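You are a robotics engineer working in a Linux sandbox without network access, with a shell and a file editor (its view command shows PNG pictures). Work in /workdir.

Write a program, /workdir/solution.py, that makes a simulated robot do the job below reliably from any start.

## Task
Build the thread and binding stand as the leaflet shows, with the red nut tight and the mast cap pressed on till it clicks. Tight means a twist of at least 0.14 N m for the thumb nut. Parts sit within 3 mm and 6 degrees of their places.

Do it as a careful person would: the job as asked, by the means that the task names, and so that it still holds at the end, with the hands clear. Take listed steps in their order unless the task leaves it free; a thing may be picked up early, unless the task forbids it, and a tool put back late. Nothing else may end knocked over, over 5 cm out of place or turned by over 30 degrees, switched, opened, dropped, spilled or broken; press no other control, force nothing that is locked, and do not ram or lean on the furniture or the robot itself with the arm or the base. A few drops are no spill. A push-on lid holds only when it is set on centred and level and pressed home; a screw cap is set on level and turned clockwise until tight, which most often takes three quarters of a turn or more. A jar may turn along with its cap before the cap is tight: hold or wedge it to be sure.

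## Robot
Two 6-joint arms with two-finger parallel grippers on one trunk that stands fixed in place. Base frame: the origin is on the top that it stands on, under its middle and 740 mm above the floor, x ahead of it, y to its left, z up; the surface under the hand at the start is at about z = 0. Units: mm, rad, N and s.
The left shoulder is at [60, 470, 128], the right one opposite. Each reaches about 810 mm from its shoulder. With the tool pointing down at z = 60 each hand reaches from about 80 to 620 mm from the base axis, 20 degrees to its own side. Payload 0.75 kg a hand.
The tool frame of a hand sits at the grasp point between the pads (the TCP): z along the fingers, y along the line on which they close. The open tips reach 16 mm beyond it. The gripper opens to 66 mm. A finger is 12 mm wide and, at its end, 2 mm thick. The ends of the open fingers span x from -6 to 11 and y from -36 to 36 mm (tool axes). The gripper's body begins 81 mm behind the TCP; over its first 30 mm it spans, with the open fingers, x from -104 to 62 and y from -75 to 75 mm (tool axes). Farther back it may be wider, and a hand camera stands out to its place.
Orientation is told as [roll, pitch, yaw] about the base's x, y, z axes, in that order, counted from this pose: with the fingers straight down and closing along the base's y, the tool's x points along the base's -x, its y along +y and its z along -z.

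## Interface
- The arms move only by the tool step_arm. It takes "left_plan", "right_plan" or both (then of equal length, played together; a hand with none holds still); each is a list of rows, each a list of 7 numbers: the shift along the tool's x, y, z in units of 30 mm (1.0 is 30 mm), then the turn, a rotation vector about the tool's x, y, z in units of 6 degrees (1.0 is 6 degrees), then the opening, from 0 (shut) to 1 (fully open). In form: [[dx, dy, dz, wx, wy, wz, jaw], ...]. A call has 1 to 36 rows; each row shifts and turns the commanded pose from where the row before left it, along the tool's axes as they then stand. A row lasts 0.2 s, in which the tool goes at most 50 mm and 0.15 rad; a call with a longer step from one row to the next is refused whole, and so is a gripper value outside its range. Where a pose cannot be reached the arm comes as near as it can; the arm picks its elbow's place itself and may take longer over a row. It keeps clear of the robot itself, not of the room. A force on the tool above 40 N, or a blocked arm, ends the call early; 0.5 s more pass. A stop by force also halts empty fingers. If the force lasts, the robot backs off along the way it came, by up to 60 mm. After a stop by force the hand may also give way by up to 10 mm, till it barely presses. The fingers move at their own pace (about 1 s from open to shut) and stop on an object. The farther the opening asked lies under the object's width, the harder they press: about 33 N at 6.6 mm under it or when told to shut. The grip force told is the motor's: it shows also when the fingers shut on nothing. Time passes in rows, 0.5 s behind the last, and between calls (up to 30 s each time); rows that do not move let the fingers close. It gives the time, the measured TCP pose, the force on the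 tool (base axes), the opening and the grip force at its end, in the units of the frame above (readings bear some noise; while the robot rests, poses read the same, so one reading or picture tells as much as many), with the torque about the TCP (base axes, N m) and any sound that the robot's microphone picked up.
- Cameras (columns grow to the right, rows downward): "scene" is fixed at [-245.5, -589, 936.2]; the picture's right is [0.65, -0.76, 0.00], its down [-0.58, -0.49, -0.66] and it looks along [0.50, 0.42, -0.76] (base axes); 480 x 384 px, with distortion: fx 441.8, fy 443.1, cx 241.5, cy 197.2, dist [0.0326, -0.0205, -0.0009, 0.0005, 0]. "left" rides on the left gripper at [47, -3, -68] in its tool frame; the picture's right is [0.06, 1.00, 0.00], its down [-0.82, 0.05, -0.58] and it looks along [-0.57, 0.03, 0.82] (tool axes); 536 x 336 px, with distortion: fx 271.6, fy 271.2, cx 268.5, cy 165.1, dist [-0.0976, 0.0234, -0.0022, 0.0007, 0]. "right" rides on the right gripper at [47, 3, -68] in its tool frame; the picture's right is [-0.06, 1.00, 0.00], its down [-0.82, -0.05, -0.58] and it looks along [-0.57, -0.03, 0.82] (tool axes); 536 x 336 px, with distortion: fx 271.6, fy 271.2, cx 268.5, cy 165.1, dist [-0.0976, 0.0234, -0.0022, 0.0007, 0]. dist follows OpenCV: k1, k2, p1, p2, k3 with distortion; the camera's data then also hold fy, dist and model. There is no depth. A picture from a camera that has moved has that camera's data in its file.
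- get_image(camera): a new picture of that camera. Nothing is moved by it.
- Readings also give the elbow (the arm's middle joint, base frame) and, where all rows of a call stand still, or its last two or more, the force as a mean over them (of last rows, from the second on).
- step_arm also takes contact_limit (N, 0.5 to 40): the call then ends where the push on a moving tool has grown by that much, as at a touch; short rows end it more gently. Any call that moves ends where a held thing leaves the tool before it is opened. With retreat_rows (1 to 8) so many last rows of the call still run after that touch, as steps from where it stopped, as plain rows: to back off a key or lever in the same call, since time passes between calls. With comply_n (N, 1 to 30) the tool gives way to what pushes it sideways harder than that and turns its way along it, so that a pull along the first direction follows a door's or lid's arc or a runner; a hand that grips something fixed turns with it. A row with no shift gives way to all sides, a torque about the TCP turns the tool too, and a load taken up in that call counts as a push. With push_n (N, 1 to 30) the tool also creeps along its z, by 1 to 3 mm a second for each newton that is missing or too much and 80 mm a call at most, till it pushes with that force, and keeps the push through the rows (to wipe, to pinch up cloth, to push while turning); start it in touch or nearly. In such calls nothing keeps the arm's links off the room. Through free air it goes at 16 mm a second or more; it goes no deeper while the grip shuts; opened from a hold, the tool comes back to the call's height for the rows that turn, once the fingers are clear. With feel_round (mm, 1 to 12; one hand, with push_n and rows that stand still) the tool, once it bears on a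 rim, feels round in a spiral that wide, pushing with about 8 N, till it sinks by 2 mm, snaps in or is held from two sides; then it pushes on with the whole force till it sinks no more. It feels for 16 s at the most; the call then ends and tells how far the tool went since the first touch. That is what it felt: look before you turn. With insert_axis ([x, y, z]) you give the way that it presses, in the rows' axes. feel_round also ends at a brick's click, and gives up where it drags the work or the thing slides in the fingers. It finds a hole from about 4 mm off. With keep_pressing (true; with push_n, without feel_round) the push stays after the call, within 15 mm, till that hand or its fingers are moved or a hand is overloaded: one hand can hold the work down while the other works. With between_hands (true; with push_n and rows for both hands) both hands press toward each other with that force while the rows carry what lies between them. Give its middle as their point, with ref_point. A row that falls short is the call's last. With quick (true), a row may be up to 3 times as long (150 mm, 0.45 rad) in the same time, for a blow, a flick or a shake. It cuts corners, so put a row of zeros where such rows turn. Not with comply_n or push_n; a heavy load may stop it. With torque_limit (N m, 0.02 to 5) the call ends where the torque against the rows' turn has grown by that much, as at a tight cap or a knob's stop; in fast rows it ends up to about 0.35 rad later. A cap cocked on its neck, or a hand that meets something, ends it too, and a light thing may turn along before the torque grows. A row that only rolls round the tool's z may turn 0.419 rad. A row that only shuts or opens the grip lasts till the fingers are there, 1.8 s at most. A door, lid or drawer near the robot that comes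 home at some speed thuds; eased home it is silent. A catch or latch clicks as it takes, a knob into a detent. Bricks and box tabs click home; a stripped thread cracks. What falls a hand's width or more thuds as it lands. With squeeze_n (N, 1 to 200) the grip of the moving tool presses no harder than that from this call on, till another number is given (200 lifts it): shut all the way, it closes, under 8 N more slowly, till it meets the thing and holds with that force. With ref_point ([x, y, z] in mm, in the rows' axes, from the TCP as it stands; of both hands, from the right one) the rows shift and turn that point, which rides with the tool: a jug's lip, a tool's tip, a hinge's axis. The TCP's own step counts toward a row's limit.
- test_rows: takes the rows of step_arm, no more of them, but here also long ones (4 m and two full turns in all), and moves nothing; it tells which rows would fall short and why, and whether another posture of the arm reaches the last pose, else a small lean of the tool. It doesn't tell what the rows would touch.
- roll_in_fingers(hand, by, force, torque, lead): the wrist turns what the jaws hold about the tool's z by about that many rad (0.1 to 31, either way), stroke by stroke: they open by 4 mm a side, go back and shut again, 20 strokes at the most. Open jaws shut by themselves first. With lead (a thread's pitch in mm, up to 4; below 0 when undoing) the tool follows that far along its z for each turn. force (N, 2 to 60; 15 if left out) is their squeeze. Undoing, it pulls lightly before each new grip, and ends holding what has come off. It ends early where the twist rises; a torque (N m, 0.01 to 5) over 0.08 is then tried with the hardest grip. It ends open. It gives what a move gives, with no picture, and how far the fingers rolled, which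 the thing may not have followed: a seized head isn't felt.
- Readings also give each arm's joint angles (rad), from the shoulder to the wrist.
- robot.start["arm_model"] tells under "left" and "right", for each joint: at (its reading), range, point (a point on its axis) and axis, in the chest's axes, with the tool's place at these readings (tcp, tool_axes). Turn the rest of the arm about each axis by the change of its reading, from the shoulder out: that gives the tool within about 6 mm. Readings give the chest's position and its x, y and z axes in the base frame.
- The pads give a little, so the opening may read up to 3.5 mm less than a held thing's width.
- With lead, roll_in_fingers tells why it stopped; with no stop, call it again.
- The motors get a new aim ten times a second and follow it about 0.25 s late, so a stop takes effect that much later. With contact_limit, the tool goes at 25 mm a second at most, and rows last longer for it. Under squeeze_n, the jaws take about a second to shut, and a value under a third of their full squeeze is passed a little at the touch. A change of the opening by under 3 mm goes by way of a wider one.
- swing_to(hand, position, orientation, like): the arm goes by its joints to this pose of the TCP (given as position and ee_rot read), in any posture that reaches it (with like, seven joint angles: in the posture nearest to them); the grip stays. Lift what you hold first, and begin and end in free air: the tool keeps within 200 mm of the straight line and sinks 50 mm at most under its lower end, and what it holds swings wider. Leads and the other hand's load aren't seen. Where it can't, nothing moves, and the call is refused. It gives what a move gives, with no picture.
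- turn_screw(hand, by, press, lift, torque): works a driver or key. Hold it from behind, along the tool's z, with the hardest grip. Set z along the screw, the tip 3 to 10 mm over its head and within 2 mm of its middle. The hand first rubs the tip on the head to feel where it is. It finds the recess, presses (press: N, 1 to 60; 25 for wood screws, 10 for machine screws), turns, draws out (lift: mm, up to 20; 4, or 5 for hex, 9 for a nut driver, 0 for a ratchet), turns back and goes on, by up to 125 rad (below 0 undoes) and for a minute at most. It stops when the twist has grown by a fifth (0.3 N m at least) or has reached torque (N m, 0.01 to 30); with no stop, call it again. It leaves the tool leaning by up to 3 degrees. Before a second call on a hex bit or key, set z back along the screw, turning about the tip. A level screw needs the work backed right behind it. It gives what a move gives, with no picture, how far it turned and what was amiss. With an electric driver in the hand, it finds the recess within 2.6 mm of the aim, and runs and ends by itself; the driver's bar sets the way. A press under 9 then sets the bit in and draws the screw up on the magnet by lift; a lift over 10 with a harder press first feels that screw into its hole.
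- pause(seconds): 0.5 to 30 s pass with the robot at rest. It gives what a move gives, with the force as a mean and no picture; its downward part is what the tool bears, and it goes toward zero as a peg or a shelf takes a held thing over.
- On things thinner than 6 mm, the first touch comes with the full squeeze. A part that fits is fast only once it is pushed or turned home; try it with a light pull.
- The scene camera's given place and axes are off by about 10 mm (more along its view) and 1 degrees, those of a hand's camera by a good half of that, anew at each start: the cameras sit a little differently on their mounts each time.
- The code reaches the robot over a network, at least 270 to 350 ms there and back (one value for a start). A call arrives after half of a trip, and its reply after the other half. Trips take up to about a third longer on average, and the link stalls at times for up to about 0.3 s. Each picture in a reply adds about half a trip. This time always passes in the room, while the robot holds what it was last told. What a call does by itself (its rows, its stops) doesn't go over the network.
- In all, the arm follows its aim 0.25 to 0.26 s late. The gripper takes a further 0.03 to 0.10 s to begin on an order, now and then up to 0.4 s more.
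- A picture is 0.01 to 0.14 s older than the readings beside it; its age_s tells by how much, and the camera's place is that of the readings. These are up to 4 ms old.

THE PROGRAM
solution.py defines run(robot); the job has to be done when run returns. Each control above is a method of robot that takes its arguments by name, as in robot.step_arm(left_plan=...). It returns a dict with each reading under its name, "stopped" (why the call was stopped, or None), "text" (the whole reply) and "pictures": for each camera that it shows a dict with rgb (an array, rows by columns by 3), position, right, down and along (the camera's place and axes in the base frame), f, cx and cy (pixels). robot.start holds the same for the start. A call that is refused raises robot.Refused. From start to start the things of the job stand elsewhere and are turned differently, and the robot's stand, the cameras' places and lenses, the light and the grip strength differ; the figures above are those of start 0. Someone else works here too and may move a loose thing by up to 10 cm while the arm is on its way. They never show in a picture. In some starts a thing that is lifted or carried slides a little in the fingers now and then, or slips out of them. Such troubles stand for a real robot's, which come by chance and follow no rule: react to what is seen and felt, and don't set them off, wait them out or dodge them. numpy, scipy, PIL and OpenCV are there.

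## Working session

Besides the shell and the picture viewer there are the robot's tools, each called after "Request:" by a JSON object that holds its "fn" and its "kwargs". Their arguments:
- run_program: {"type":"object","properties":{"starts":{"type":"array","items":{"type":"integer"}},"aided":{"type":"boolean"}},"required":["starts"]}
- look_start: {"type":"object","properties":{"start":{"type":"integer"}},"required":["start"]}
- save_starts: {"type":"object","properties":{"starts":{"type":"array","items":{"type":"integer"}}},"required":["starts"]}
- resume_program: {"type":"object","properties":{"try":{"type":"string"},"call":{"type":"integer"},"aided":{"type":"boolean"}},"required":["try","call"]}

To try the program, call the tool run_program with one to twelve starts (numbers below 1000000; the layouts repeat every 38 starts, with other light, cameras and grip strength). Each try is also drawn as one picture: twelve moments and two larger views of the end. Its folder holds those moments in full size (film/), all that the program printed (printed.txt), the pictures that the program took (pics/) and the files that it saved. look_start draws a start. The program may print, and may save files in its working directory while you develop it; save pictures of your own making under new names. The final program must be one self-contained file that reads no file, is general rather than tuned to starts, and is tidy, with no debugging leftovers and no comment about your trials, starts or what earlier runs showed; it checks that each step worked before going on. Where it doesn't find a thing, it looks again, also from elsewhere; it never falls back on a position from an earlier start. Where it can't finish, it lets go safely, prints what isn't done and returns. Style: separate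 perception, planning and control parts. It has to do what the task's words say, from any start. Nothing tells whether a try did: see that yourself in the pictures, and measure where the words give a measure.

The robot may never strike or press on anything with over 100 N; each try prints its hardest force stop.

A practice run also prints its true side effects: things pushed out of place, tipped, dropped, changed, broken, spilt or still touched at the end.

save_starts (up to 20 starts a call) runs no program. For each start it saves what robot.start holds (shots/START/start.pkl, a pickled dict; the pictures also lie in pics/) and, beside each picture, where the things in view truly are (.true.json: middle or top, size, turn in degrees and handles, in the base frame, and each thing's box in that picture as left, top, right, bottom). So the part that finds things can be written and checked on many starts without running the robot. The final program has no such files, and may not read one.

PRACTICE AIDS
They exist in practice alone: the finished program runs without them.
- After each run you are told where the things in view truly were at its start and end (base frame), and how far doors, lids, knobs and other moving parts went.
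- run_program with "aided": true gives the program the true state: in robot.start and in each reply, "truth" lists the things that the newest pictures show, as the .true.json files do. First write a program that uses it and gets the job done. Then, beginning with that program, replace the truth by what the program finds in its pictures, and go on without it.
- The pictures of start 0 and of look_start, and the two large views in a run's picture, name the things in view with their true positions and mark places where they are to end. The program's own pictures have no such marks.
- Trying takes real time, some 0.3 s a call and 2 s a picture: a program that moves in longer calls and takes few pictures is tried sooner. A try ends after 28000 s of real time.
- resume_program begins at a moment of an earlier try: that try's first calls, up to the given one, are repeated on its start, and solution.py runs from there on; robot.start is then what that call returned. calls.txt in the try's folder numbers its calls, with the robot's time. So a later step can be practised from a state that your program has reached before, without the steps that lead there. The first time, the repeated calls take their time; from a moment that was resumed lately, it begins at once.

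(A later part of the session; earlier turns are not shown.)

```bash
cd /workdir; cat src/55_grips.py src/58_views.py src/80_survey.py
```

```text
# ======================================================================================
# Planning 2: the leaflet's steps, and how and with which hand to take each part
# ======================================================================================

# A part goes on the upright axis at y along the base. Heights are those of its underside: it can
# catch at the gates and ends at its seat. The slack is how far off the axis it still slips in.
Step = namedtuple("Step", "kind y gates seat slack")
PIN_YS, PIN_TOP = (OUTER_PIN_Y, INNER_PIN_Y), BASE_TOP + PIN_LENGTH
MAST_TOP = BASE_TOP + MAST_LENGTH
STEPS = (*(Step("pin", y, (PIN_SOCKET_TOP,), BASE_TOP, 1.0) for y in PIN_YS),
         *(Step("plate", y, (PIN_TOP,), PIN_SOCKET_TOP, 1.0) for y in PIN_YS),
         *(Step("foam", y, (PIN_TOP, 47.8), 35.8, 1.2) for y in PIN_YS),
         *(Step("holder", y, (PIN_TOP,), 47.8, 1.0) for y in PIN_YS),
         Step("blue cone", OUTER_PIN_Y, (PIN_TOP, 89), 44.8, 1.2), Step("yellow cone", INNER_PIN_Y, (PIN_TOP, 89), 44.8, 1.2),
         Step("felt", STUD_Y, (STUD_TOP, SHAFT_TOP), BOSS_TOP, 1.2), Step("disc", STUD_Y, (STUD_TOP, SHAFT_TOP), 31.4, 1.2),
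         Step("roll", STUD_Y, (STUD_TOP, 46.3), 35.3, 1.6), Step("disc", STUD_Y, (STUD_TOP, SHAFT_TOP), 56.9, 1.2),
         Step("collar", STUD_Y, (STUD_TOP, SHAFT_TOP), 72, 1.2), Step("nut", STUD_Y, (STUD_TOP,), 92.3, 1.0),
         Step("mast", MAST_Y, (MAST_SOCKET_TOP,), BASE_TOP, 1.0),
         Step("guide", MAST_Y, (MAST_TOP,), BASE_TOP + MAST_SHOULDER, 1.0), Step("cap", MAST_Y, (MAST_TOP,), 253, 1.0))

# width between the fingers, heights of the fingertips on the part, usable leans (degrees)
Grip = namedtuple("Grip", "width heights leans")
LEANS = (0, 10, 20, 30, 40, -15, -30)
GRIPS = {
    "pin": Grip(8, (40, 50, 60), (0, 15, 30, 40, 50, -15, -25)),
    "plate": Grip(21.8, (5.5,), LEANS), "foam": Grip(57.8, (2,), LEANS), "holder": Grip(28, (16,), LEANS),
    "blue cone": Grip(52, (85,), (*LEANS, 50)), "yellow cone": Grip(52, (85,), (*LEANS, 50)),
    "felt": Grip(40, (2,), LEANS), "disc": Grip(35.8, (6.5,), LEANS), "roll": Grip(28.5, (12.5,), (0, 10, 20, -15)),
    "collar": Grip(24, (4,), LEANS), "nut": Grip(31.6, (5,), LEANS),
    "mast": Grip(12, (170, 190, 210), (0, 10, 20, 30, 40, 50, -15)),
    "guide": Grip(19.6, (3,), (*LEANS, 50)), "cap": Grip(17.6, (4,), (*LEANS, 50))}
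SYMMETRY = {"mast": 4, "guide": 2}          # all other parts are round
HOVER, OVERHEAD = 55.0, 22.0
ROLL_WALL, ROLL_CANT = 33.75, math.radians(8)
Carry = namedtuple("Carry", "merit side thing grip")


def spins(kind):
    """The turns about its own axis that leave a part looking the same."""
    count = SYMMETRY.get(kind, 24)
    return pose(rotation=about(2, np.arange(count) * 2 * np.pi / count))


def jaw_opening(kind):
    return min(GRIPS[kind].width + 16, FULL_OPENING)


def leaving_opening(kind):
    return min(GRIPS[kind].width + (5 if kind == "roll" else 10), FULL_OPENING)


def grip_poses(kind):
    """(cost, pose of the tool in the part's frame) for the ways to hold a part, apart from their spins.
    The roll is pinched by its wall, with the hand canted away from the stud that will pass through it."""
    for rank, height in enumerate(GRIPS[kind].heights):
        for lean in np.radians(GRIPS[kind].leans):
            for side in (-1, 1) if kind == "roll" else (0,):
                rotation = about(0, -side * ROLL_CANT) @ tool_rotation(np.pi / 2 * (kind == "guide"), lean)
                tips = np.array([0, side * ROLL_WALL, height + 5 * abs(math.sin(lean))])
                grip = pose(tips - rotation @ (PAD * (kind != "nut", 1, 1)), rotation)
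                if (SHAPES[kind].distance(to_world(grip, HAND_BALLS[:, :3])) > HAND_BALLS[:, 3] + 5).all():
                    yield 1.5 * abs(lean) + (lean < 0) + 0.3 * rank, grip


def station_merit(space, tools, rise, reserve=1.0):
    """How well each tool pose can be reached along the fingers and from above; -inf if it cannot.
    Plans keep a reserve of room, which may be used up when they are carried out."""
    stages = np.stack([tools, backed(tools, HOVER / 2), backed(tools, HOVER),
                       shifted(tools, rise / 2 * UP), shifted(tools, rise * UP)])
    joints = solve_joints(space.shoulder, stages)
    room, merit = joint_room(joints).min(axis=0), np.full(len(tools), -np.inf)
    valid = room > 0.01 + 0.04 * reserve
    if valid.any():
        gaps = space.clearance(joints[:, valid].reshape(-1, 6), floor=-30).reshape(len(stages), -1).min(axis=0)
        twist = np.abs(joints[0, valid, 5]) + 2 * np.abs(joints[0, valid, 3])
        merit[valid] = np.where(gaps > 2.5 * reserve, -8 / np.maximum(gaps, 1) - 0.15 / room[valid] - 0.15 * twist, -np.inf)
    return merit


def lift_of(thing):
    """How far a part must rise to come free."""
    return {"rack": 50.0, "seat": 0.0}.get(thing.place, 25.0)


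def working_room(world, side, thing, slim=False):
    """The room round a hand that works on a thing, with the fingers opened for taking or (slim) for leaving."""
    opening = leaving_opening(thing.kind) - 5 if slim else jaw_opening(thing.kind)
    return Space(world, side, opening, ignored=[thing], company=False)


def best_setting(space, kind, grip, target, drop, reserve=1.0):
    """(merit, tool pose) for setting a part that is held by this grip on the target from `drop` above it."""
    tools = target @ spins(kind) @ grip
    merit = station_merit(space, shifted(tools, 3 * UP), drop, reserve)
    return merit.max(), tools[merit.argmax()]


def plan_carry(world, thing, start, target, drop):
    """The best way for one hand to take a part at the start pose and set it on the target, or None.
    The nut goes onto its stud in an upright hand, which can then turn it."""
    options, upright = [], thing.kind == "nut" and target[2, 3] > BASE_TOP
    for side in SHOULDERS:
        taking_room, leaving_room = working_room(world, side, thing), working_room(world, side, thing, slim=True)
        for cost, grip in grip_poses(thing.kind):
            setting = best_setting(leaving_room, thing.kind, grip, target, drop)[0]
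            if np.isfinite(setting) and not (upright and grip[2, 2] > -0.999):
                grips = spins(thing.kind) @ grip
                taking = station_merit(taking_room, start @ grips, lift_of(thing))
                options.append(Carry(taking.max() + setting - cost, side, thing, grips[taking.argmax()]))
    return max((option for option in options if np.isfinite(option.merit)), key=lambda option: option.merit, default=None)


def free_spots(world, thing):
    """Poses on the table with room for a part and the fingers round it, the roomy ones near the middle first."""
    spots = np.stack(np.meshgrid(np.arange(110, 560, 20.0), np.arange(-400, 401, 20.0), [5.0]), axis=-1).reshape(-1, 3)
    solids = [(other.shape, other.pose) for other in world.solid_things() if other is not thing] + world.fixtures
    room = np.min([shape.distance(to_local(frame, spots)) for shape, frame in solids], axis=0) - thing.shape.high[:2].max()
    room[np.min([norm(spots - frame[:3, 3]) - shape.high[0] for shape, frame in world.fixtures], axis=0) < 125] = 0
    merit = np.minimum(room, 45) - 0.1 * np.abs(spots[:, 1]) - 0.03 * spots[:, 0]
    chosen = []
    for spot in spots[room > 12][np.argsort(-merit[room > 12])] * (1, 1, 0):
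        if all(norm(spot - other) > 55 for other in chosen):
            chosen.append(spot)
    return [pose(spot, about(2, yaw)) for spot in chosen[:14] for yaw in (np.arange(4) * np.pi / 4 if thing.kind == "guide" else [0])]


def plan_relay(world, thing, target, drop):
    """(carry, pose on the table) that brings a part to where it can be taken for the target, or None."""
    options = []
    for spot in free_spots(world, thing):
        onward = plan_carry(world, thing, spot, target, drop)
        first = onward and plan_carry(world, thing, thing.pose, spot, OVERHEAD)
        if first:
            options.append((first.merit + onward.merit, first, spot))
        if len(options) == 4:
            break
    return max(options, key=lambda option: option[0])[1:] if options else None


class HoleBelief:
    """Where a fit truly lies, relative to where the pictures put it; every miss rules some of it out."""

    PITCH, SCATTER = 0.25, 0.6

    def __init__(self, slack):
        self.slack = slack
        self.grid = np.stack(np.meshgrid(*[np.arange(-20, 21) * self.PITCH] * 2), axis=-1)
        self.chance = np.exp(-0.5 * (norm(self.grid) / 0.6) ** 2) + 0.03 * np.exp(-0.5 * (norm(self.grid) / 1.6) ** 2)

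    def missed_at(self, offset):
        self.chance *= 1 - 0.85 / (1 + np.exp((norm(self.grid - offset) - 0.9 * self.slack) / 0.15))

    def best(self):
        caught = cv2.GaussianBlur(self.chance, (0, 0), math.hypot(self.SCATTER, self.slack / 2) / self.PITCH)
        return self.grid.reshape(-1, 2)[caught.argmax()]


# ======================================================================================
# Planning 3: where to look from
# ======================================================================================

CAMERA_LEAN, OFF_AXIS = math.radians(35), math.radians(12)
SIDE_VIEW = {"dips": (18, 28, 40, 52), "distances": (150, 185, 230, 290, 370)}
TOP_VIEW = {"dips": (50, 65, 80), "distances": (220, 280, 340, 420)}


def vantages(world, side, points, subjects, dips, distances, avoid=(), keep_off=()):
    """Tool poses, best first, from which a hand's camera sees the points past everything but the subjects.
    Sight lines along the directions in `avoid` add little and rank low; `keep_off` are poses
    that the other hand must stay free to take."""
    heading, dip, distance = (grid.ravel() for grid in np.meshgrid(np.radians(np.arange(0, 360, 15)), np.radians(dips), distances))
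    sights = np.c_[np.cos(dip) * np.cos(heading), np.cos(dip) * np.sin(heading), -np.sin(dip)]
    eyes = points.mean(axis=0) - sights * distance[:, None]
    rotations = tool_rotation(heading, np.pi / 2 - dip + OFF_AXIS - CAMERA_LEAN)
    tools = pose(eyes - rotations @ world.arms[side].mount[:3, 3], rotations)
    space = Space(world, side, FULL_OPENING)
    other = world.arms[OTHER[side]]
    standing = space.other
    space.other = other.balls([other.joints, *(solve_joints(other.shoulder, tool) for tool in keep_off)])
    joints = solve_joints(space.shoulder, tools)
    valid = np.flatnonzero(joint_room(joints) > 0.08)
    valid = valid[space.clearance(joints[valid]) > ROUTE_MARGIN + 4] if len(valid) else valid
    merit = -distance / 120 - dip - 0.15 * (np.abs(joints[:, 5]) + 2 * np.abs(joints[:, 3]))
    for direction in avoid:
        merit -= 2 * (sights @ direction / np.cos(dip)) ** 2
    blockers = [(thing.shape, thing.pose) for thing in world.solid_things() if thing not in subjects]
    blockers += [*world.fixtures, (standing, np.eye(4))]
    clutter = [(shape, frame) for shape, frame in blockers[:-1] if subjects and shape.high[2] > 60]
    valid, ranked = valid[np.argsort(-merit[valid])], []
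    for i in valid[:60]:
        hidden = np.any([shape.hides(to_local(frame, points), to_local(frame, eyes[i]), margin=-0.5)
                         for shape, frame in blockers], axis=0)
        backed_by = np.any([0 * hidden] + [shape.hides(to_local(frame, points), to_local(frame, eyes[i]), -8, (-3.0, 0.0))
                                           for shape, frame in clutter], axis=0)
        ranked.append((merit[i] - 5 * hidden.mean() - 1.2 * backed_by.mean(), tools[i]))
        if merit[i] <= max(option[0] for option in ranked):
            break
    return [tool for _, tool in sorted(ranked, key=lambda option: -option[0])]


# ======================================================================================
# Control 2: looking round
# ======================================================================================

# heading toward the robot's middle (degrees), distance from the shoulder, height, lean, further yaw (degrees)
SURVEY_VIEWS = ((55, 300, 320, -0.2, 0), (55, 290, 300, 0, 45), (55, 290, 300, -0.1, -45), (60, 310, 270, -0.35, 0),
                (100, 222, 310, -0.36, 0), (65, 212, 310, -0.38, 0), (25, 200, 310, -0.38, 0), (3, 220, 320, -0.2, 30),
                (12, 220, 320, -0.2, -40), (35, 290, 320, -0.2, -40), (35, 350, 320, 0.2, -40), (55, 330, 320, 0.1, 0))
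SURVEY_JAWS = (1, 1, 1, 1, 1, 1, 0.6, 1, 1, 1, 0.25, 1)
REST_VIEW = (10, 230, 300, -0.2, 0)


def view_pose(side, heading, distance, height, lean, yaw):
    inward = -np.sign(SHOULDERS[side][1])
    heading, yaw = inward * math.radians(heading), inward * math.radians(yaw)
    spot = SHOULDERS[side][:2] + distance * np.array([math.cos(heading), math.sin(heading)])
    return pose((*spot, height), tool_rotation(heading + yaw, lean))


def rest(hand):
    """Takes the hand out of the other's way, and renews its command there."""
    tool = view_pose(hand.side, *REST_VIEW)
    if gap_between(hand.pose, tool)[0] > 30:
        hand.travel(tool)
        hand.resync()


def leave_start(hand):
    """Backs the hand toward its shoulder and up, clear of whatever stands near it."""
    outward = (hand.pose[:3, 3] - hand.model.shoulder) * (1, 1, 0)
    distance = norm(outward)
    tool = shifted(hand.pose, -outward / distance * max(15, distance - 450))
    tool[2, 3] = max(tool[2, 3], 285)
    hand.slide(tool, 30, free=False)
    hand.slide(pose(hand.model.shoulder * (1, 1, 0) + outward / distance * 280 + 320 * UP,
                    tool_rotation(math.atan2(outward[1], outward[0]), -0.1)), 30, free=False)
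    hand.resync()


def survey(world, hands):
    """Looks at the table from high up with both hands, and finds the things and the arms' errors."""
    pictures = []
    for hand in hands:
        leave_start(hand)
    for view, jaw in zip(SURVEY_VIEWS, SURVEY_JAWS):
        for hand in hands:
            hand.jaw = jaw
        move_together(hands, [solve_joints(SHOULDERS[hand.side], view_pose(hand.side, *view)) for hand in hands])
        pictures += [hand.picture() for hand in hands]
    for first in (0, 1):
        for jaw in sorted(set(SURVEY_JAWS), reverse=True):
            world.calibrate_fingers([picture for picture, used in zip(pictures[first::2], SURVEY_JAWS) if used == jaw])
    for find, least in ((world.find_leaflet, 1.2), (world.find_rack, 2.2), (world.find_walls, 0)):
        for picture in pictures:
            world.absorb(picture)
        for picture in pictures:
            world.aim(picture)
        find(pictures)
        world.things = [thing for thing in world.things if thing.evidence > least or thing.kind not in COLOURS]
    world.detail_base(world.one("base"))
```

```bash
cd /workdir; cat src/70_control.py src/50_space.py
```

```text
# ======================================================================================
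# Control 1: moving a hand along true poses, against the joints' sag and friction
# ======================================================================================

class Setback(Exception):
    """A step did not work as planned."""


class NoWay(Setback):
    """A pose cannot be reached; nothing has moved."""


class Dropped(Setback):
    """The fingers hold nothing."""


SAG = np.array([0, 3.0, 2.6, 20, 10, 0]) * 1e-3              # rad per N m of weight
DRAG = np.array([2.7, 1.0, 7.0, 3.0, 3.5, 3.5]) * 1e-3      # rad that a moving joint trails
DRAG_PER_LOAD = np.array([0, 2.0, 0, 0, 0, 0]) * 1e-3
FELL_SHORT = 12.0
ROW_SHIFT, ROW_TURN = 30.0, math.radians(6)


def row_between(start, end, jaw):
    step = inverse(start) @ end
    return [*(step[:3, 3] / ROW_SHIFT).tolist(), *(turn_vector(step[:3, :3]) / ROW_TURN).tolist(), jaw]


class Hand:
    """One arm. `command` is the pose that the robot was last told, `held` the thing in the fingers."""

    def __init__(self, robot, world, side):
        self.robot, self.world, self.side, self.model = robot, world, side, world.arms[side]
        self.command = tool_reading(robot.start, side)
        self.jaw, self.held, self.reply, self.sounds = 1.0, None, robot.start, ""
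        self.sense, self.bias, self.posture = np.zeros(6), np.zeros(6), self.model.joints

    @property
    def pose(self):
        return self.model.pose

    @property
    def goal(self):
        """The true pose that the last move aimed at."""
        return forward(self.model.shoulder, self.posture)

    @property
    def upthrust(self):
        """The upward force that the motors report; on the way down, friction accounts for some of it."""
        return self.reply[self.side + "_ft_force"][2]

    @property
    def torque(self):
        """The torque that the motors report against turning clockwise, seen from above."""
        return self.reply[self.side + "_ft_torque"][2]

    def take_in(self, reply):
        self.reply, self.sounds = reply, self.sounds + str(reply.get("heard") or "")
        for side, model in self.world.arms.items():
            if side + "_position" in reply:
                model.read(tool_reading(reply, side))
                model.opening, model.angles = reply[side + "_opening"], reply[side + "_joint angles"]
        return reply

    def aim_for(self, joints, push=0.0):
        """The command that brings the joints, moving as `sense` says, to a true posture."""
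        load = self.model.torques(joints, push)
        trail = SAG * load - self.sense * (DRAG + DRAG_PER_LOAD * np.abs(load)) + self.bias
        return forward(SHOULDERS[self.side], joints - self.model.errors(load) - trail)

    def rows_to(self, aim):
        shift, angle = gap_between(self.command, aim)
        stages = [self.command, *blend(self.command, aim, 1 + int(max(shift / 48, angle / 0.145)))]
        self.command = aim
        return [row_between(start, end, self.jaw) for start, end in zip(stages, stages[1:])]

    def rows_along(self, postures, onward=False):
        rows, last, self.posture = [], self.posture if onward else self.model.joints, postures[-1]
        for joints in postures:
            self.sense, last = np.clip(self.sense + (joints - last) / 0.002, -1, 1), joints
            rows += self.rows_to(self.aim_for(joints))
        return rows

    def still(self, count):
        return [[0.0] * 6 + [self.jaw]] * count

    def play(self, rows, **options):
        """Plays rows; False if the robot ended them early."""
        for first in range(0, len(rows), 36):
            reply = self.take_in(self.robot.step_arm(**{self.side + "_plan": rows[first:first + 36]}, **options))
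            if reply["stopped"]:
                return False
        return True

    def resync(self):
        """Gives the robot an absolute command again after it has changed the command by itself."""
        self.sense[:], self.posture = 0, self.model.joints
        for rise in (0, 15, 40, 80):
            self.command = shifted(self.aim_for(self.model.joints), rise * UP)
            angles = Rotation.from_matrix(self.command[:3, :3] @ TOOL_DOWN).as_euler("xyz")
            with suppress(self.robot.Refused):
                return self.take_in(self.robot.swing_to(hand=self.side, position=self.command[:3, 3].tolist(),
                                                        orientation=angles.tolist(), like=list(self.model.angles)))
        self.command = tool_reading(self.reply, self.side)

    def between(self, waypoints, stride=34.0):
        """Postures a row apart along joint moves through the waypoints."""
        postures = [self.model.joints]
        for end in waypoints:
            tools = forward(self.model.shoulder, np.linspace(postures[-1], end, 9))
            shift, angle = 8 * np.max([gap_between(*pair) for pair in zip(tools, tools[1:])], axis=0)
            count = 2 + int(max(shift / stride, angle / 0.12))
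            share = np.linspace(0, 1, count + 1)[1:, None]
            postures += list(postures[-1] + (share - np.sin(2 * np.pi * share) / 4 / count) * (end - postures[-1]))
            postures.append(end)
        return postures[1:-1]

    def follow(self, postures, free=True, onward=False):
        """Moves through true postures. A move through free air teaches how far the joints trail."""
        start = self.model.joints
        played = self.play(self.rows_along(postures, onward))
        if not played or (free and norm(self.pose[:3, 3] - self.goal[:3, 3]) > FELL_SHORT):
            reason = self.reply["stopped"] or "held back"
            self.resync()
            if self.held and "left the tool" in reason:
                self.lose()
            if free:
                self.back_out(np.array([start, *postures]))
            raise Setback(f"the {self.side} hand was {reason}")
        if free:
            miss = np.clip(self.model.joints - postures[-1], -0.02, 0.02)
            self.bias += np.where(np.abs(postures[-1] - start) > 0.004, 0.5, 0.2) * miss

    def back_out(self, postures):
        """Marks where a move was held up as a place to avoid, and goes back a little the way it came."""
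        reached = Space.sweep(self.model.joints, postures).argmin()
        self.world.bumps[self.side].append(postures[min(reached + 1, len(postures) - 1)])
        self.play(self.rows_along(postures[reached::-1][:6]))
        self.resync()

    def lose(self):
        thing, self.held = self.held, None
        self.world.forget(thing)
        raise Dropped(f"the {thing.kind} is not in the fingers")

    def check_hold(self):
        if self.model.opening < 0.6 * GRIPS[self.held.kind].width - 1.5:
            self.lose()

    def space(self, **options):
        load = (self.held.shape, self.held.local) if self.held else None
        return Space(self.world, self.side, self.model.opening, load, **options)

    def travel(self, tool):
        """Goes round all obstacles to a pose."""
        space = self.space()
        goal, valid = space.postures(tool)
        waypoints = space.route(self.model.joints, goal) if valid else None
        if waypoints is None:
            raise NoWay(f"the {self.side} hand finds no free way")
        self.follow(self.between(waypoints))

    def slide(self, tool, stride=12.0, free=True, onward=False):
        """Goes straight to a pose, from where the hand is or (onward) from the last move's goal."""
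        start = self.goal if onward else self.pose
        shift, angle = gap_between(start, tool)
        joints = solve_joints(self.model.shoulder, blend(start, tool, 2 + int(max(shift / stride, angle / 0.08))))
        if not np.isfinite(joints).all():
            raise NoWay(f"the {self.side} hand cannot reach there")
        self.follow(joints, free, onward)

    def may_reach(self, tools, opening):
        """Asks the robot, without moving, whether it would let the hand take these poses in turn."""
        postures = solve_joints(self.model.shoulder, np.array(tools))
        if not np.isfinite(postures).all():
            return False
        aims = [self.command, *map(self.aim_for, [*np.linspace(self.model.joints, postures[0], 5)[1:], *postures[1:]])]
        rows = [row_between(start, end, opening / FULL_OPENING) for start, end in zip(aims, aims[1:])]
        return "fall short" not in self.robot.test_rows(**{self.side + "_plan": rows})["text"]

    def press(self, force):
        """Bears straight down where the hand stands, by commanding as much more as the joints give."""
        self.posture = self.model.joints
        if not self.play(self.rows_to(self.aim_for(self.posture, force)) + self.still(1)):
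            self.resync()

    def twist(self, wrist, pace=0.4, **options):
        """Turns the last joint alone to an angle, by `pace` rad a row; False if the robot ended that early."""
        angle = wrist - self.posture[5]
        count = 1 + int(abs(angle) / pace)
        played = self.play([[0, 0, 0, 0, 0, angle / count / ROW_TURN, self.jaw]] * count, **options)
        self.command = self.command @ pose(rotation=about(2, angle))
        self.posture = np.r_[self.posture[:5], wrist if played else self.model.joints[5]]
        return played

    def set_jaws(self, opening, **options):
        self.jaw = float(np.clip(opening / FULL_OPENING, 0, 1))
        self.play(self.still(1), **options)

    def picture(self):
        data = self.robot.get_image(camera=self.side)["pictures"][self.side]
        return Picture(self.side, data, self.model.opening, self.world.arms[OTHER[self.side]].balls())

    def look(self, *subjects):
        """Takes a picture and updates the world; returns the things measured in it."""
        return self.world.absorb(self.picture(), subjects)

    def go_to_one_of(self, tools):
        """Travels to the first of these poses to which there is a way; False if there is none."""
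        for tool in tools[:3]:
            with suppress(NoWay):
                self.travel(tool)
                return True
        return False


def move_together(hands, waypoints):
    """Plays joint moves of both hands at once."""
    plans = [hand.rows_along(hand.between([goal])) for hand, goal in zip(hands, waypoints)]
    length = max(len(rows) for rows in plans)
    plans = [rows + hand.still(length - len(rows)) for hand, rows in zip(hands, plans)]
    for first in range(0, length, 36):
        reply = hands[0].take_in(hands[0].robot.step_arm(
            **{hand.side + "_plan": rows[first:first + 36] for hand, rows in zip(hands, plans)}))
        if reply["stopped"]:
            for hand in hands:
                hand.resync()
            break


# ======================================================================================
# Planning 1: free room and routes
# ======================================================================================

ROUTE_MARGIN, ARMS_APART = 20.0, 20.0


def backed(tool, distance):
    """The pose drawn back along the fingers."""
    return shifted(tool, -distance * tool[..., :3, 2])


def load_balls(shape, local):
    """Small balls over the surface of a held thing, in tool axes."""
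    points = np.vstack([hull + share * (hull[::-1] - hull) * (0, 0, 1) for hull in shape.hulls
                        for share in np.linspace(0, 0.5, 1 + int(np.ptp(hull[:, 2]) / 30))])
    points = points[np.unique(np.floor(points / 12), axis=0, return_index=True)[1]]
    return np.c_[to_world(local, points), np.ones(len(points))]


class Space:
    """The room that one arm has. `load` is a held (shape, pose in the tool frame); `ignored` things may
    be touched; without `company` the other arm is taken to make way."""

    def __init__(self, world, side, opening, load=None, ignored=(), company=True):
        self.shoulder, self.walls, self.bumps = world.arms[side].shoulder, world.walls, world.bumps[side]
        self.tool_balls = np.vstack([HAND_BALLS, finger_balls(opening)] + ([load_balls(*load)] if load else []))
        self.solids = [(thing.shape, thing.pose) for thing in world.solid_things()
                       if thing not in ignored and thing.parent is not world.arms[side]]
        self.solids += [(shape, frame) for shape, frame in world.fixtures]
        self.own_foot = world.fixtures[list(SHOULDERS).index(side)][1]
        self.other = world.arms[OTHER[side]].balls() if company else None

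    def clearance(self, joints, floor=0.0, horizon=45.0):
        """The least gap in each posture, up to the horizon; the table counts as lying at z = floor."""
        centres, radii = arm_balls(link_frames(self.shoulder, joints), self.tool_balls)
        gaps = np.minimum.reduce([centres[..., 2] - floor, self.walls[0] - centres[..., 0], centres[..., 1] - self.walls[1]]) - radii
        radii = np.broadcast_to(radii, gaps.shape)
        for shape, frame in self.solids:
            local = to_local(frame, centres)
            near = (np.abs(local - shape.centre) - (shape.high - shape.centre)).max(axis=-1) < radii + horizon
            if frame is self.own_foot:
                near[:, :len(ARM_BALLS)] = False
            if near.any():
                gaps[near] = np.minimum(gaps[near], shape.distance(local[near]) - radii[near])
        if self.other:
            apart = cdist(centres.reshape(-1, 3), self.other.centres) - self.other.radii
            gaps = np.minimum(gaps, apart.min(axis=1).reshape(gaps.shape) - radii - ARMS_APART)
        bumps = [self.sweep(bump, joints.reshape(-1, 6)) / 2 - 10 for bump in self.bumps]
        return np.min([np.minimum(gaps.min(axis=1), horizon), *bumps], axis=0)

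    def postures(self, tools):
        """Joint angles for tool poses, and whether each is within the joints' ranges."""
        joints = solve_joints(self.shoulder, tools)
        return np.nan_to_num(joints), joint_room(joints) > 0

    @staticmethod
    def sweep(start, end):
        """How far the hand's corners travel between two postures, roughly."""
        return norm((end - start) * (450, 450, 400, 200, 220, 100))

    def is_clear(self, start, end, terminals):
        """Whether a joint move keeps the margin, which tapers off toward the route's tight terminals."""
        joints = np.linspace(start, end, 2 + int(self.sweep(start, end) / 14))
        wanted = np.min([np.minimum(ROUTE_MARGIN, gap - 2 + 0.15 * np.maximum(self.sweep(posture, joints) - 50, 0))
                         for posture, gap in terminals], axis=0)
        return all((self.clearance(joints[part]) >= wanted[part]).all() for part in (slice(2, None, 4), slice(None)))

    def route(self, start, goal):
        """Postures to pass on a short free way, or None: a roadmap that is checked as it is searched."""
        nodes, known = np.array([start, goal]), {}
        terminals = list(zip(nodes, self.clearance(nodes)))
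        exits = [shifted(backed(tool, back), rise * UP) for tool in forward(self.shoulder, nodes)
                 for back, rise in ((0, 30), (0, 70), (35, 0), (75, 0), (30, 40))]
        joints, valid = self.postures(np.array(exits))
        tucked = [(end[0], lift, bend, 0, 1.7, end[5]) for end in nodes for lift, bend in ((-0.15, 1.45), (0.15, 0.95))]
        nodes, random = np.vstack([nodes, joints[valid], tucked]), np.random.default_rng(0)
        for count in (0, 80, 300):
            shares = np.clip(random.uniform(-0.3, 1.3, (count, 1)), 0, 1)
            tools = forward(self.shoulder, start + shares * (goal - start))
            inward = (self.shoulder - tools[:, :3, 3]) * (1, 1, 0)
            scale = random.uniform(0.15, 1, (count, 1))
            shifts = random.uniform(0, 240, (count, 1)) * UP + random.uniform(0, 0.5, (count, 1)) * inward
            joints, valid = self.postures(shifted(tools, scale * (shifts + random.normal(0, (110, 110, 40), (count, 3)))))
            joints = joints[valid]
            nodes = np.vstack([nodes, joints[self.clearance(joints) > ROUTE_MARGIN + 4]]) if valid.any() else nodes
            lengths = self.sweep(nodes[:, None], nodes) + 30
            for edge, clear in known.items():
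                lengths[edge] = lengths[edge[::-1]] = lengths[edge] * clear
            for _ in range(100 + count):
                before = dijkstra(lengths, indices=1, return_predecessors=True)[1]
                if before[0] < 0:
                    break
                chain = [0]
                while chain[-1] != 1:
                    chain.append(before[chain[-1]])
                for edge in zip(chain, chain[1:]):
                    if edge not in known:
                        known[edge] = self.is_clear(*nodes[list(edge)], terminals)
                    if not known[edge]:
                        lengths[edge] = lengths[edge[::-1]] = 0
                        break
                else:
                    return nodes[chain[1:]]
        return None
```

```bash
cd /workdir; cat src/38_scene.py
```

```text
# ======================================================================================
# Perception 3: finding things by colour and following them by their edges
# ======================================================================================

# log(red / green), log(blue / green), leeway of both, and the range of log brightness (table: 0)
COLOURS = {
    "base": (-0.12, 0.10, 0.07, -1.0, -0.25), "disc": (-0.19, 0.12, 0.08, -0.6, 0.3),
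    "blue cone": (-0.36, 0.55, 0.22, -1.7, -0.3), "yellow cone": (0.06, -1.05, 0.3, -1.3, 0.0),
    "foam": (0.42, -0.82, 0.2, -1.0, 0.0), "felt": (-0.62, -0.42, 0.22, -1.6, -0.5),
    "guide": (-0.6, 0.01, 0.24, -1.6, -0.4), "nut": (1.05, 0.04, 0.42, -1.6, -0.4),
    "collar": (0.22, -0.8, 0.34, -1.7, 0.0), "roll": (0.01, 0.06, 0.12, -2.6, -1.1),
    "plate": (-0.02, 0.03, 0.08, -1.8, -0.75), "holder": (-0.04, 0.05, 0.08, -1.6, -0.5),
    "cap": (-0.02, 0.05, 0.1, -2.3, -0.8)}
STEEL = (-0.01, 0.03, 0.07, -1.3, 0.4)
COUNTS = {"pin": 2, "plate": 2, "foam": 2, "holder": 2, "disc": 2}
POLES = ("pin", "mast")
TURN_MATTERS = ("base", "rack", "guide", "mast", "leaflet")
TABLE = ((-90, 820), (-860, 660))
NEAREST_WALLS = (680.0, -580.0)         # x of the wall ahead and y of the wall on the right, till they are seen
HELD_CREEP = np.array([0.15, 0.05, 0.15, 0.003, 0.005, 0.002])     # along and about the tool's axes
HELD_SLIDE = np.array([3.0, 0.2, 3.0, 0.02, 0.06, 0.01])


def colour_mask(picture, kind):
    red, blue, leeway, darkest, brightest = COLOURS.get(kind, STEEL)
    shades = picture.shades
    return ((np.hypot(shades[..., 0] - red, shades[..., 1] - blue) < leeway)
            & (shades[..., 2] > darkest) & (shades[..., 2] < brightest))


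def stands_out(picture, kind, frame, free):
    """Whether a thing's silhouette has its colour, and most of what lies round it has another."""
    body = picture.silhouette(SHAPES[kind].hulls, frame)
    inner, ring = (grown(1 - body, 1) == 0) & free, (grown(body, 5) > grown(body, 2)) & free
    if not inner.any() or not ring.any():
        return False
    unlike = norm((picture.shades[ring] - np.median(picture.shades[inner], axis=0)) * (3, 3, 1))
    return colour_mask(picture, kind)[inner].mean() > 0.55 and np.mean(unlike > (0.6 if kind == "cap" else 0.25)) > 0.55


def votes(pictures, merit_of, points, frames):
    """For each pose, the merit that the pictures hold at the points, per point."""
    spots = (np.einsum("kij,nj->kni", frames[:, :3, :3], points) + frames[:, None, :3, 3]).astype(np.float32)
    total = np.zeros(len(frames))
    for picture in pictures:
        local = to_local(picture.pose.astype(np.float32), spots)
        pixels = np.rint(picture.pixels(local)).astype(int)
        inside = ((pixels >= 0) & (pixels < picture.size)).all(axis=-1) & (local[..., 2] < 750)
        pixels[~inside] = 0
        total += (merit_of[picture][pixels[..., 1], pixels[..., 0]] * inside).mean(axis=1)
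    return total


def resting(kind, across):
    """Deviations of a thing that lies on something level."""
    return [across, across, 0.02, 1e-4, 1e-4, across / 200 if kind in TURN_MATTERS else 1e-5]


class Thing(Body):
    """A part. `place` is "table", "rack", "hand", "seat" (on the stand, not yet home) or "stand";
    `evidence` counts good sightings."""

    def __init__(self, states, kind, parent, local, deviations, place="table"):
        super().__init__(states, parent, local, deviations)
        self.kind, self.shape, self.place, self.evidence = kind, SHAPES[kind], place, 0.0


class World:
    def __init__(self, start):
        self.states = Filter()
        self.arms = {side: ArmModel(self.states, side, start) for side in SHOULDERS}
        self.things = []
        self.trial = Body(self.states, None, np.eye(4), np.zeros(6))
        self.last_seen, self.walls, self.bumps = {}, list(NEAREST_WALLS), {side: [] for side in SHOULDERS}
        self.fixtures = [(SHAPES["arm foot"], pose((*shoulder[:2], 0))) for shoulder in SHOULDERS.values()]
        self.fixtures.append((SHAPES["post"], pose()))

    def add(self, kind, parent, local, deviations, place="table"):
        self.things.append(Thing(self.states, kind, parent, local, deviations, place))
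        return self.things[-1]

    def all(self, kind, *places):
        """The things of a kind, the best attested first."""
        found = [thing for thing in self.things if thing.kind == kind and (not places or thing.place in places)]
        return sorted(found, key=lambda thing: -thing.evidence)

    def one(self, kind):
        return next(iter(self.all(kind)), None)

    def solid_things(self):
        return [thing for thing in self.things if thing.evidence > 0.7 or thing.place != "table" or thing.kind not in COLOURS]

    def screens(self):
        """The large things that hide parts of the table."""
        return [(thing.shape, thing.pose) for thing in self.all("leaflet")] + self.fixtures

    def forget(self, thing):
        self.last_seen[thing.kind] = thing.position
        self.things = [other for other in self.things if other is not thing]

    def detail_base(self, base):
        """From now on the sockets and the stud are measured each by itself."""
        base.shape, base.place = SHAPES["deck"], "stand"
        for kind, y in FITTINGS:
            self.add(kind, base, pose((0, y, BASE_TOP)), [0.25, 0.25, 0.1, 0.002, 0.002, 0.002], "stand")

    def grasp(self, thing, arm, grip):
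        """Hangs a thing on the hand whose fingers have just shut on it and drawn it to their middle."""
        tips = to_world(thing.pose @ grip, PAD)
        thing.pass_to(arm, [0.3, 0.3, 0.2, 0.006, 0.006, 0.006])
        thing.place = "hand"
        thing.shake(arm.pose @ pose(PAD), [0, 5, 0, 0.01, 0, 0])
        rates = arm.pose[:3, 1] @ self.relative_spread(thing, arm, tips)[0][:3]
        weight = np.array([[1 / 0.4 ** 2]])
        self.states.measure(rates[None], weight, -weight[0] * to_local(arm.pose, tips)[1])

    def disturb(self, base, pole):
        """Allows that the base has crept, and that a pole has rocked in its socket."""
        self.states.loosen(base.part, resting("base", 0.05) * np.array([1, 1, 0, 0, 0, 1]))
        if pole:
            pole.shake(pole.pose @ pose((0, 0, 10)), [0, 0, 0, 0.002, 0.002, 0])

    def relative_spread(self, body, other, point):
        rates = twist_at(point) @ (body.rates() - other.rates())
        return rates, rates @ self.states.spread @ rates.T

    def prepare(self, picture, body, shape):
        """A fit for a body, with the rates of its measurement and the doubt that no picture removes."""
        camera = self.arms[picture.camera].camera
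        picture.pose, frame = camera.pose, body.pose
        rates, spread = self.relative_spread(body, camera, frame[:3, 3])
        sight = to_world(frame, shape.centre) - picture.eye
        floor = np.diag([(0.03 + 0.0005 * norm(sight)) ** 2] * 3 + [0.003 ** 2] * 3)
        floor[:3, :3] += 0.005 ** 2 * np.outer(sight, sight) + (shape is SHAPES["deck"]) * 0.6 ** 2 * np.eye(3)
        carry = twist_at(frame[:3, 3] - to_world(frame, shape.centre))
        floor = carry @ floor @ carry.T
        blockers = [(thing.shape, thing.pose) for thing in self.things if thing is not body]
        return Fit(picture, shape, frame, spread + floor, blockers), rates, floor

    def accept(self, fit, rates, floor):
        damping = np.linalg.inv(np.eye(6) + fit.weight @ floor)
        self.states.measure(rates, damping @ fit.weight, damping @ fit.pull)
        fit.picture.pose = self.arms[fit.picture.camera].camera.pose

    def calibrate_fingers(self, pictures):
        """Places a camera relative to its fingers, the one thing that is dark in all its pictures of an opening."""
        picture = copy(pictures[0])
        picture.image = np.clip(np.max([each.image for each in pictures], axis=0), 80, 150)
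        self.aim(picture)
        arm, picture.blocked[:] = self.arms[picture.camera], 0
        rates, spread = self.relative_spread(arm, arm.camera, arm.pose[:3, 3])
        floor = np.diag(np.square([0.2, 0.2, 0.3, 0.003, 0.003, 0.003]))
        fit = Fit(picture, jaws_shape(picture.opening), arm.pose, spread + floor)
        fit.seek()
        good = fit.refine((14, 9, 6, 4, 3, 2, 1.5)) and fit.support > 0.6 and fit.surprise < 40
        picture.fits.append((fit, good, "fingers"))
        if good:
            self.accept(fit, rates, floor)
        return good

    def aim(self, picture):
        """Sets the camera's arm to its posture in the picture and marks what the robot itself hides."""
        arm = self.arms[picture.camera]
        arm.read(picture.told @ inverse(arm.mount))
        picture.pose, picture.blocked[:] = arm.camera.pose, 0
        picture.block_fingers(arm.pose, 4)

    def track(self, picture, thing, least=0.55):
        """Measures a known thing. True if it is there, False if it should show but does not fit, else None."""
        if thing.kind == "leaflet" or norm(thing.position - picture.eye) > (750 if thing.kind == "base" else 600):
            return None
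        if thing.place == "hand":
            return self.track_held(picture, thing)
        fit, rates, floor = self.prepare(picture, thing, thing.shape)
        if len(fit.local) < 16 or (fit.share < 0.3 and thing.place == "table" and thing.kind in COLOURS.keys() - {"base"}):
            return None
        fit.seek()
        good = fit.refine() and fit.support > least and fit.surprise < 25
        if good and thing.place == "table" and thing.kind in COLOURS and thing.evidence < 4:
            good = stands_out(picture, thing.kind, fit.frame, picture.blocked == 0)
        picture.fits.append((fit, good, thing.kind))
        if good:
            self.accept(fit, rates, floor)
            thing.evidence += fit.support * fit.share
        return good

    def regain(self, picture, thing):
        """Tries again on a thing that did not fit, allowing that it was nudged and that the arm is further off."""
        spread, root = self.states.spread.copy(), thing.parent or thing
        self.states.loosen(root.part, resting(root.kind, 5))
        self.states.loosen(self.arms[picture.camera].play, 1.5 * ArmModel.PLAY)
        if thing.kind in POLES:
            thing.shake(thing.pose, [0, 0, 0, 0.015, 0.015, 0])
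        good = self.track(picture, thing, 0.68)
        if not good:
            self.states.spread = spread
        return bool(good)

    def track_held(self, picture, thing):
        """Measures a thing in the fingers, where it may have slid or swung about the fingertips."""
        tips = thing.parent.pose @ pose(PAD - (0, 0, 2))
        known, spread = thing.pose, self.states.spread.copy()
        trials = []
        swings = (None, 0, *(side * 0.15 * step for step in range(1, 6) for side in (-1, 1)))
        end_on = thing.kind == "pin" and thing.parent.side == picture.camera
        for swing in swings[:1] if end_on else swings:
            self.states.spread = spread.copy()
            thing.move_to(tips @ pose(rotation=about(1, swing or 0)) @ inverse(tips) @ known)
            thing.shake(tips, HELD_CREEP if swing is None else HELD_SLIDE)
            fit, rates, floor = self.prepare(picture, thing, thing.shape)
            if len(fit.local) >= 16:
                fit.seek()
                if fit.refine():
                    merit = fit.match - 0.004 * fit.surprise - (0 if swing is None else 0.04 + 0.1 * abs(swing))
                    trials.append((merit, fit, rates, floor, self.states.spread))
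            if swing == 0 and (not trials or max(trial[1].support for trial in trials) > 0.7):
                break
        self.states.spread = spread
        thing.move_to(known)
        if not trials:
            return None
        _, fit, rates, floor, spread = max(trials, key=lambda trial: trial[0])
        picture.fits.append((fit, fit.support > 0.55, thing.kind))
        if fit.support > 0.55:
            self.states.spread = spread
            thing.move_to(fit.start)
            self.accept(fit, rates, floor)
        return fit.support > 0.55

    def absorb(self, picture, subjects=()):
        """Updates everything that a picture shows, the plainest things first; returns those that were measured."""
        def plainness(thing):
            share = picture.shows(to_world(thing.pose, np.vstack(thing.shape.hulls))).mean()
            return (thing.place != "hand", thing.kind not in POLES,
                    share ** 1.5 * min(thing.shape.radius / norm(thing.position - picture.eye), 0.1))

        self.aim(picture)
        verdicts = {}
        for thing in sorted(self.things, key=plainness, reverse=True):
            verdicts[thing] = self.track(picture, thing)
            if verdicts[thing] is False and thing in subjects and thing.place != "hand":
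                verdicts[thing] = self.regain(picture, thing)
        free = (picture.blocked | picture.arm_silhouette() | picture.screened(self.screens())) == 0
        for thing, verdict in verdicts.items():
            if verdict is False and thing.place == "table" and self.is_gone(picture, thing):
                self.forget(thing)
            elif thing.kind != "leaflet" and (verdict is not False or thing.place != "table" or thing.kind not in COLOURS):
                free &= grown(picture.silhouette(thing.shape.hulls, thing.pose), 2) == 0
        found = [thing for kind in COLOURS if len(self.all(kind, "stand", "hand")) < COUNTS.get(kind, 1)
                 for thing in self.discover(picture, kind, free)]
        picture.free = free
        return [thing for thing, verdict in verdicts.items() if verdict] + found

    def is_gone(self, picture, thing):
        """Whether the picture shows bare table where the thing should be."""
        area = (picture.silhouette(thing.shape.hulls, thing.pose) > 0) & (picture.blocked == 0)
        if thing.kind not in COLOURS or area.sum() < 40:
            return False
        shades = picture.shades[area]
        return np.mean((shades[:, 2] > -0.35) & (norm(shades[:, :2]) < 0.06)) > 0.75

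    def discover(self, picture, kind, free):
        """New things of a kind among the free pixels, which shrink by what is found."""
        colour, found, shape = colour_mask(picture, kind), [], SHAPES[kind]
        blobs = cv2.morphologyEx((colour & free).astype(np.uint8), cv2.MORPH_OPEN, np.ones((3, 3), np.uint8))
        count, labels, stats, centres = cv2.connectedComponentsWithStats(blobs)
        for blob in np.argsort(-stats[1:, 4])[:8] + 1:
            spot = picture.at_height(centres[blob], shape.centre[2])[0]
            if (stats[blob, 4] < 14 or not all(low < v < high for v, (low, high) in zip(spot, TABLE))
                    or norm(spot - picture.eye) > 620):
                continue
            yaw = 0.0
            if kind == "guide":
                cloud = picture.at_height(np.argwhere(labels == blob)[:, ::-1], shape.centre[2])
                along = np.linalg.eigh(np.cov(np.nan_to_num(cloud[:, :2] - spot[:2]).T))[1][:, 1]
                yaw = wrap(math.atan2(along[1], along[0]) - np.pi / 2, np.pi)
            frame = pose((*spot[:2], 0), about(2, yaw))
            if not 0.2 < stats[blob, 4] / (picture.silhouette(shape.hulls, frame).sum() + 1) < 2.5:
                continue
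            frame = self.cover(picture, shape, frame, np.where(colour & free, 1.0, -1.0 * free))
            thing = self.confirm(picture, kind, frame, free)
            if thing:
                free &= grown(picture.silhouette(shape.hulls, thing.pose), 2) == 0
                found.append(thing)
        return found

    @staticmethod
    def cover(picture, shape, frame, merit):
        """Shifts a shape over the table till its silhouette covers the most merit."""
        for reach in (0.6, 0.15, 0.05):
            mask = picture.silhouette(shape.hulls, frame)
            left, top, width, height = cv2.boundingRect(mask)
            if not width:
                break
            pad = int(reach * max(width, height)) + 2
            area = np.pad(merit.astype(np.float32), pad)[top:top + height + 2 * pad, left:left + width + 2 * pad]
            scores = cv2.matchTemplate(area, mask[top:top + height, left:left + width].astype(np.float32), cv2.TM_CCORR)
            steps = np.arange(-pad, pad + 1)
            shift = np.array(cv2.minMaxLoc(scores - 0.02 * np.hypot(steps, steps[:, None]))[3]) - pad
            middle = np.array([left + width / 2, top + height / 2])
            ends = picture.at_height([middle, middle + shift], shape.centre[2])
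            frame = shifted(frame, np.nan_to_num(ends[1] - ends[0]))
        return frame

    def confirm(self, picture, kind, frame, free):
        """Adds a thing near this pose if its edges and colour bear it out."""
        shape = SHAPES[kind]
        rivals = [thing for thing in self.things if thing.place == "table" and thing.kind in COLOURS
                  and norm(thing.position - frame[:3, 3]) < thing.shape.high[0] + shape.high[0] - 4]
        self.trial.hang(None, frame, resting(kind, 10))
        fit, rates, floor = self.prepare(picture, self.trial, shape)
        fit.blockers = [(solid, where) for solid, where in fit.blockers
                        if all(norm(where[:3, 3] - rival.position) > 0.01 for rival in rivals)]
        fit.trace()
        if not fit.refine((10, 7, 5, 3, 2, 1.5) if kind == "base" else (4, 3, 2, 1.5)):
            return None
        good = (fit.support > 0.7 and fit.share > (0.3 if kind == "base" else 0.6) and fit.surprise < 25
                and stands_out(picture, kind, fit.frame, free)
                and all(rival.kind == kind or rival.evidence < 1.5 for rival in rivals))
        picture.fits.append((fit, good, "new " + kind))
        if not good:
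            return None
        self.things = [thing for thing in self.things if thing not in rivals]
        thing = self.add(kind, None, frame, resting(kind, 10))
        self.accept(fit, self.relative_spread(thing, self.arms[picture.camera].camera, frame[:3, 3])[0], floor)
        thing.evidence = fit.support * fit.share
        return thing

    def find_walls(self, pictures):
        """A wall shows by the dark line along its foot."""
        merit_of = {}
        for picture in pictures:
            ridge = cv2.morphologyEx(np.maximum(picture.shades[..., 2], -0.6), cv2.MORPH_BLACKHAT, np.ones((21, 21), np.uint8))
            merit_of[picture] = np.clip(ridge * 10 - 0.5, -0.5, 1) * picture.free
        for axis, span in enumerate(((-600, 600), (0, 700))):
            outward = np.sign(NEAREST_WALLS[axis])
            places = NEAREST_WALLS[axis] + outward * np.arange(-30, 300, 4)
            line = np.outer(np.linspace(*span, 40), np.eye(3)[1 - axis])
            score = votes(pictures, merit_of, line, pose(np.outer(places, np.eye(3)[axis])))
            if score.max() > 0.6:
                self.walls[axis] = places[score.argmax()] + outward * 6

    def find_leaflet(self, pictures):
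        """The leaflet is the board that is covered in fine print."""
        merit_of = {}
        for picture in pictures:
            paper = cv2.morphologyEx(picture.shades[..., 2], cv2.MORPH_CLOSE, np.ones((9, 9)))
            marks = np.uint8((paper > -0.2) & (paper - picture.shades[..., 2] > 0.08) & picture.free)
            printed = cv2.morphologyEx(cv2.morphologyEx(marks, cv2.MORPH_CLOSE, np.ones((21, 21))), cv2.MORPH_OPEN, np.ones((11, 11)))
            merit_of[picture] = (1.6 * printed - 0.6) * picture.free
        points = np.array([(0, y, z) for y in np.linspace(-195, 195, 9) for z in np.linspace(20, 280, 5)])
        margin = np.array([(-10, y, -15) for y in np.linspace(-195, 195, 9)]
                          + [(0, y, z) for y in (-225, 225) for z in np.linspace(20, 280, 4)])
        best = np.array([(TABLE[0][1] + 300) / 2, 0.0, 0.0])
        for reach, step in (((250, 600, 0.0), (20, 20, 1)), ((20, 20, 0.12), (5, 5, 0.04))):
            grid = best + np.stack(np.meshgrid(*(np.arange(-r, r + s / 2, s) for r, s in zip(reach, step))), -1).reshape(-1, 3)
            frames = pose(grid * (1, 1, 0), about(2, grid[:, 2]) @ about(1, LEAFLET_LEAN))
            score = votes(pictures, merit_of, points, frames) - votes(pictures, merit_of, margin, frames) / 2
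            best = grid[score.argmax()]
        if score.max() > 0.3:
            self.add("leaflet", None, frames[score.argmax()], np.zeros(6))
        return score.max()

    def find_rack(self, pictures):
        """The rack shows by the three grey poles that stand in it."""
        merit_of = {}
        for picture in pictures:
            shades = picture.shades
            ridge = cv2.morphologyEx(np.maximum(shades[..., 2], -0.8), cv2.MORPH_BLACKHAT, np.ones((21, 21), np.uint8))
            grey = (norm(shades[..., :2]) < 0.06) & (shades[..., 2] > -0.8)
            merit_of[picture] = (np.clip(ridge * 10 - 0.7, -0.7, 1) * grey - 0.7 * ~grey) * (picture.blocked == 0)
        mast = np.array([(0, 0, z) for z in np.linspace(50, 220, 8)])
        pins = np.array([(0, y, z) for y in RACK_PIN_YS for z in np.linspace(45, 100, 4)])
        grid = np.stack(np.meshgrid(np.arange(150, TABLE[0][1] - 100, 5), np.arange(-400, 560, 5), [0]), -1).reshape(-1, 3)
        spots = grid[np.argsort(-votes(pictures, merit_of, mast, pose(grid)))[:25]]
        nearby = np.array([(x, y, 0) for x in (-1.25, 1.25) for y in (-1.25, 1.25)])
        frames = pose((spots[:, None] + nearby).reshape(-1, 1, 3), about(2, np.arange(0, 2 * np.pi, 0.03))).reshape(-1, 4, 4)
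        score = votes(pictures, merit_of, np.vstack([mast[::2], pins]), frames)
        if score.max() > 0.8:
            rack = self.add("rack", None, frames[score.argmax()], [2, 2, 0.02, 1e-4, 1e-4, 0.03])
            for kind, y in (("mast", 0), ("pin", RACK_PIN_YS[0]), ("pin", RACK_PIN_YS[1])):
                slack = [0.2, 0.2, 0.05, 0.008, 0.008, 0.02 if kind == "mast" else 1e-5]
                self.add(kind, rack, pose((0, y, RACK_FLOOR)), slack, "rack")
        return score.max()
```

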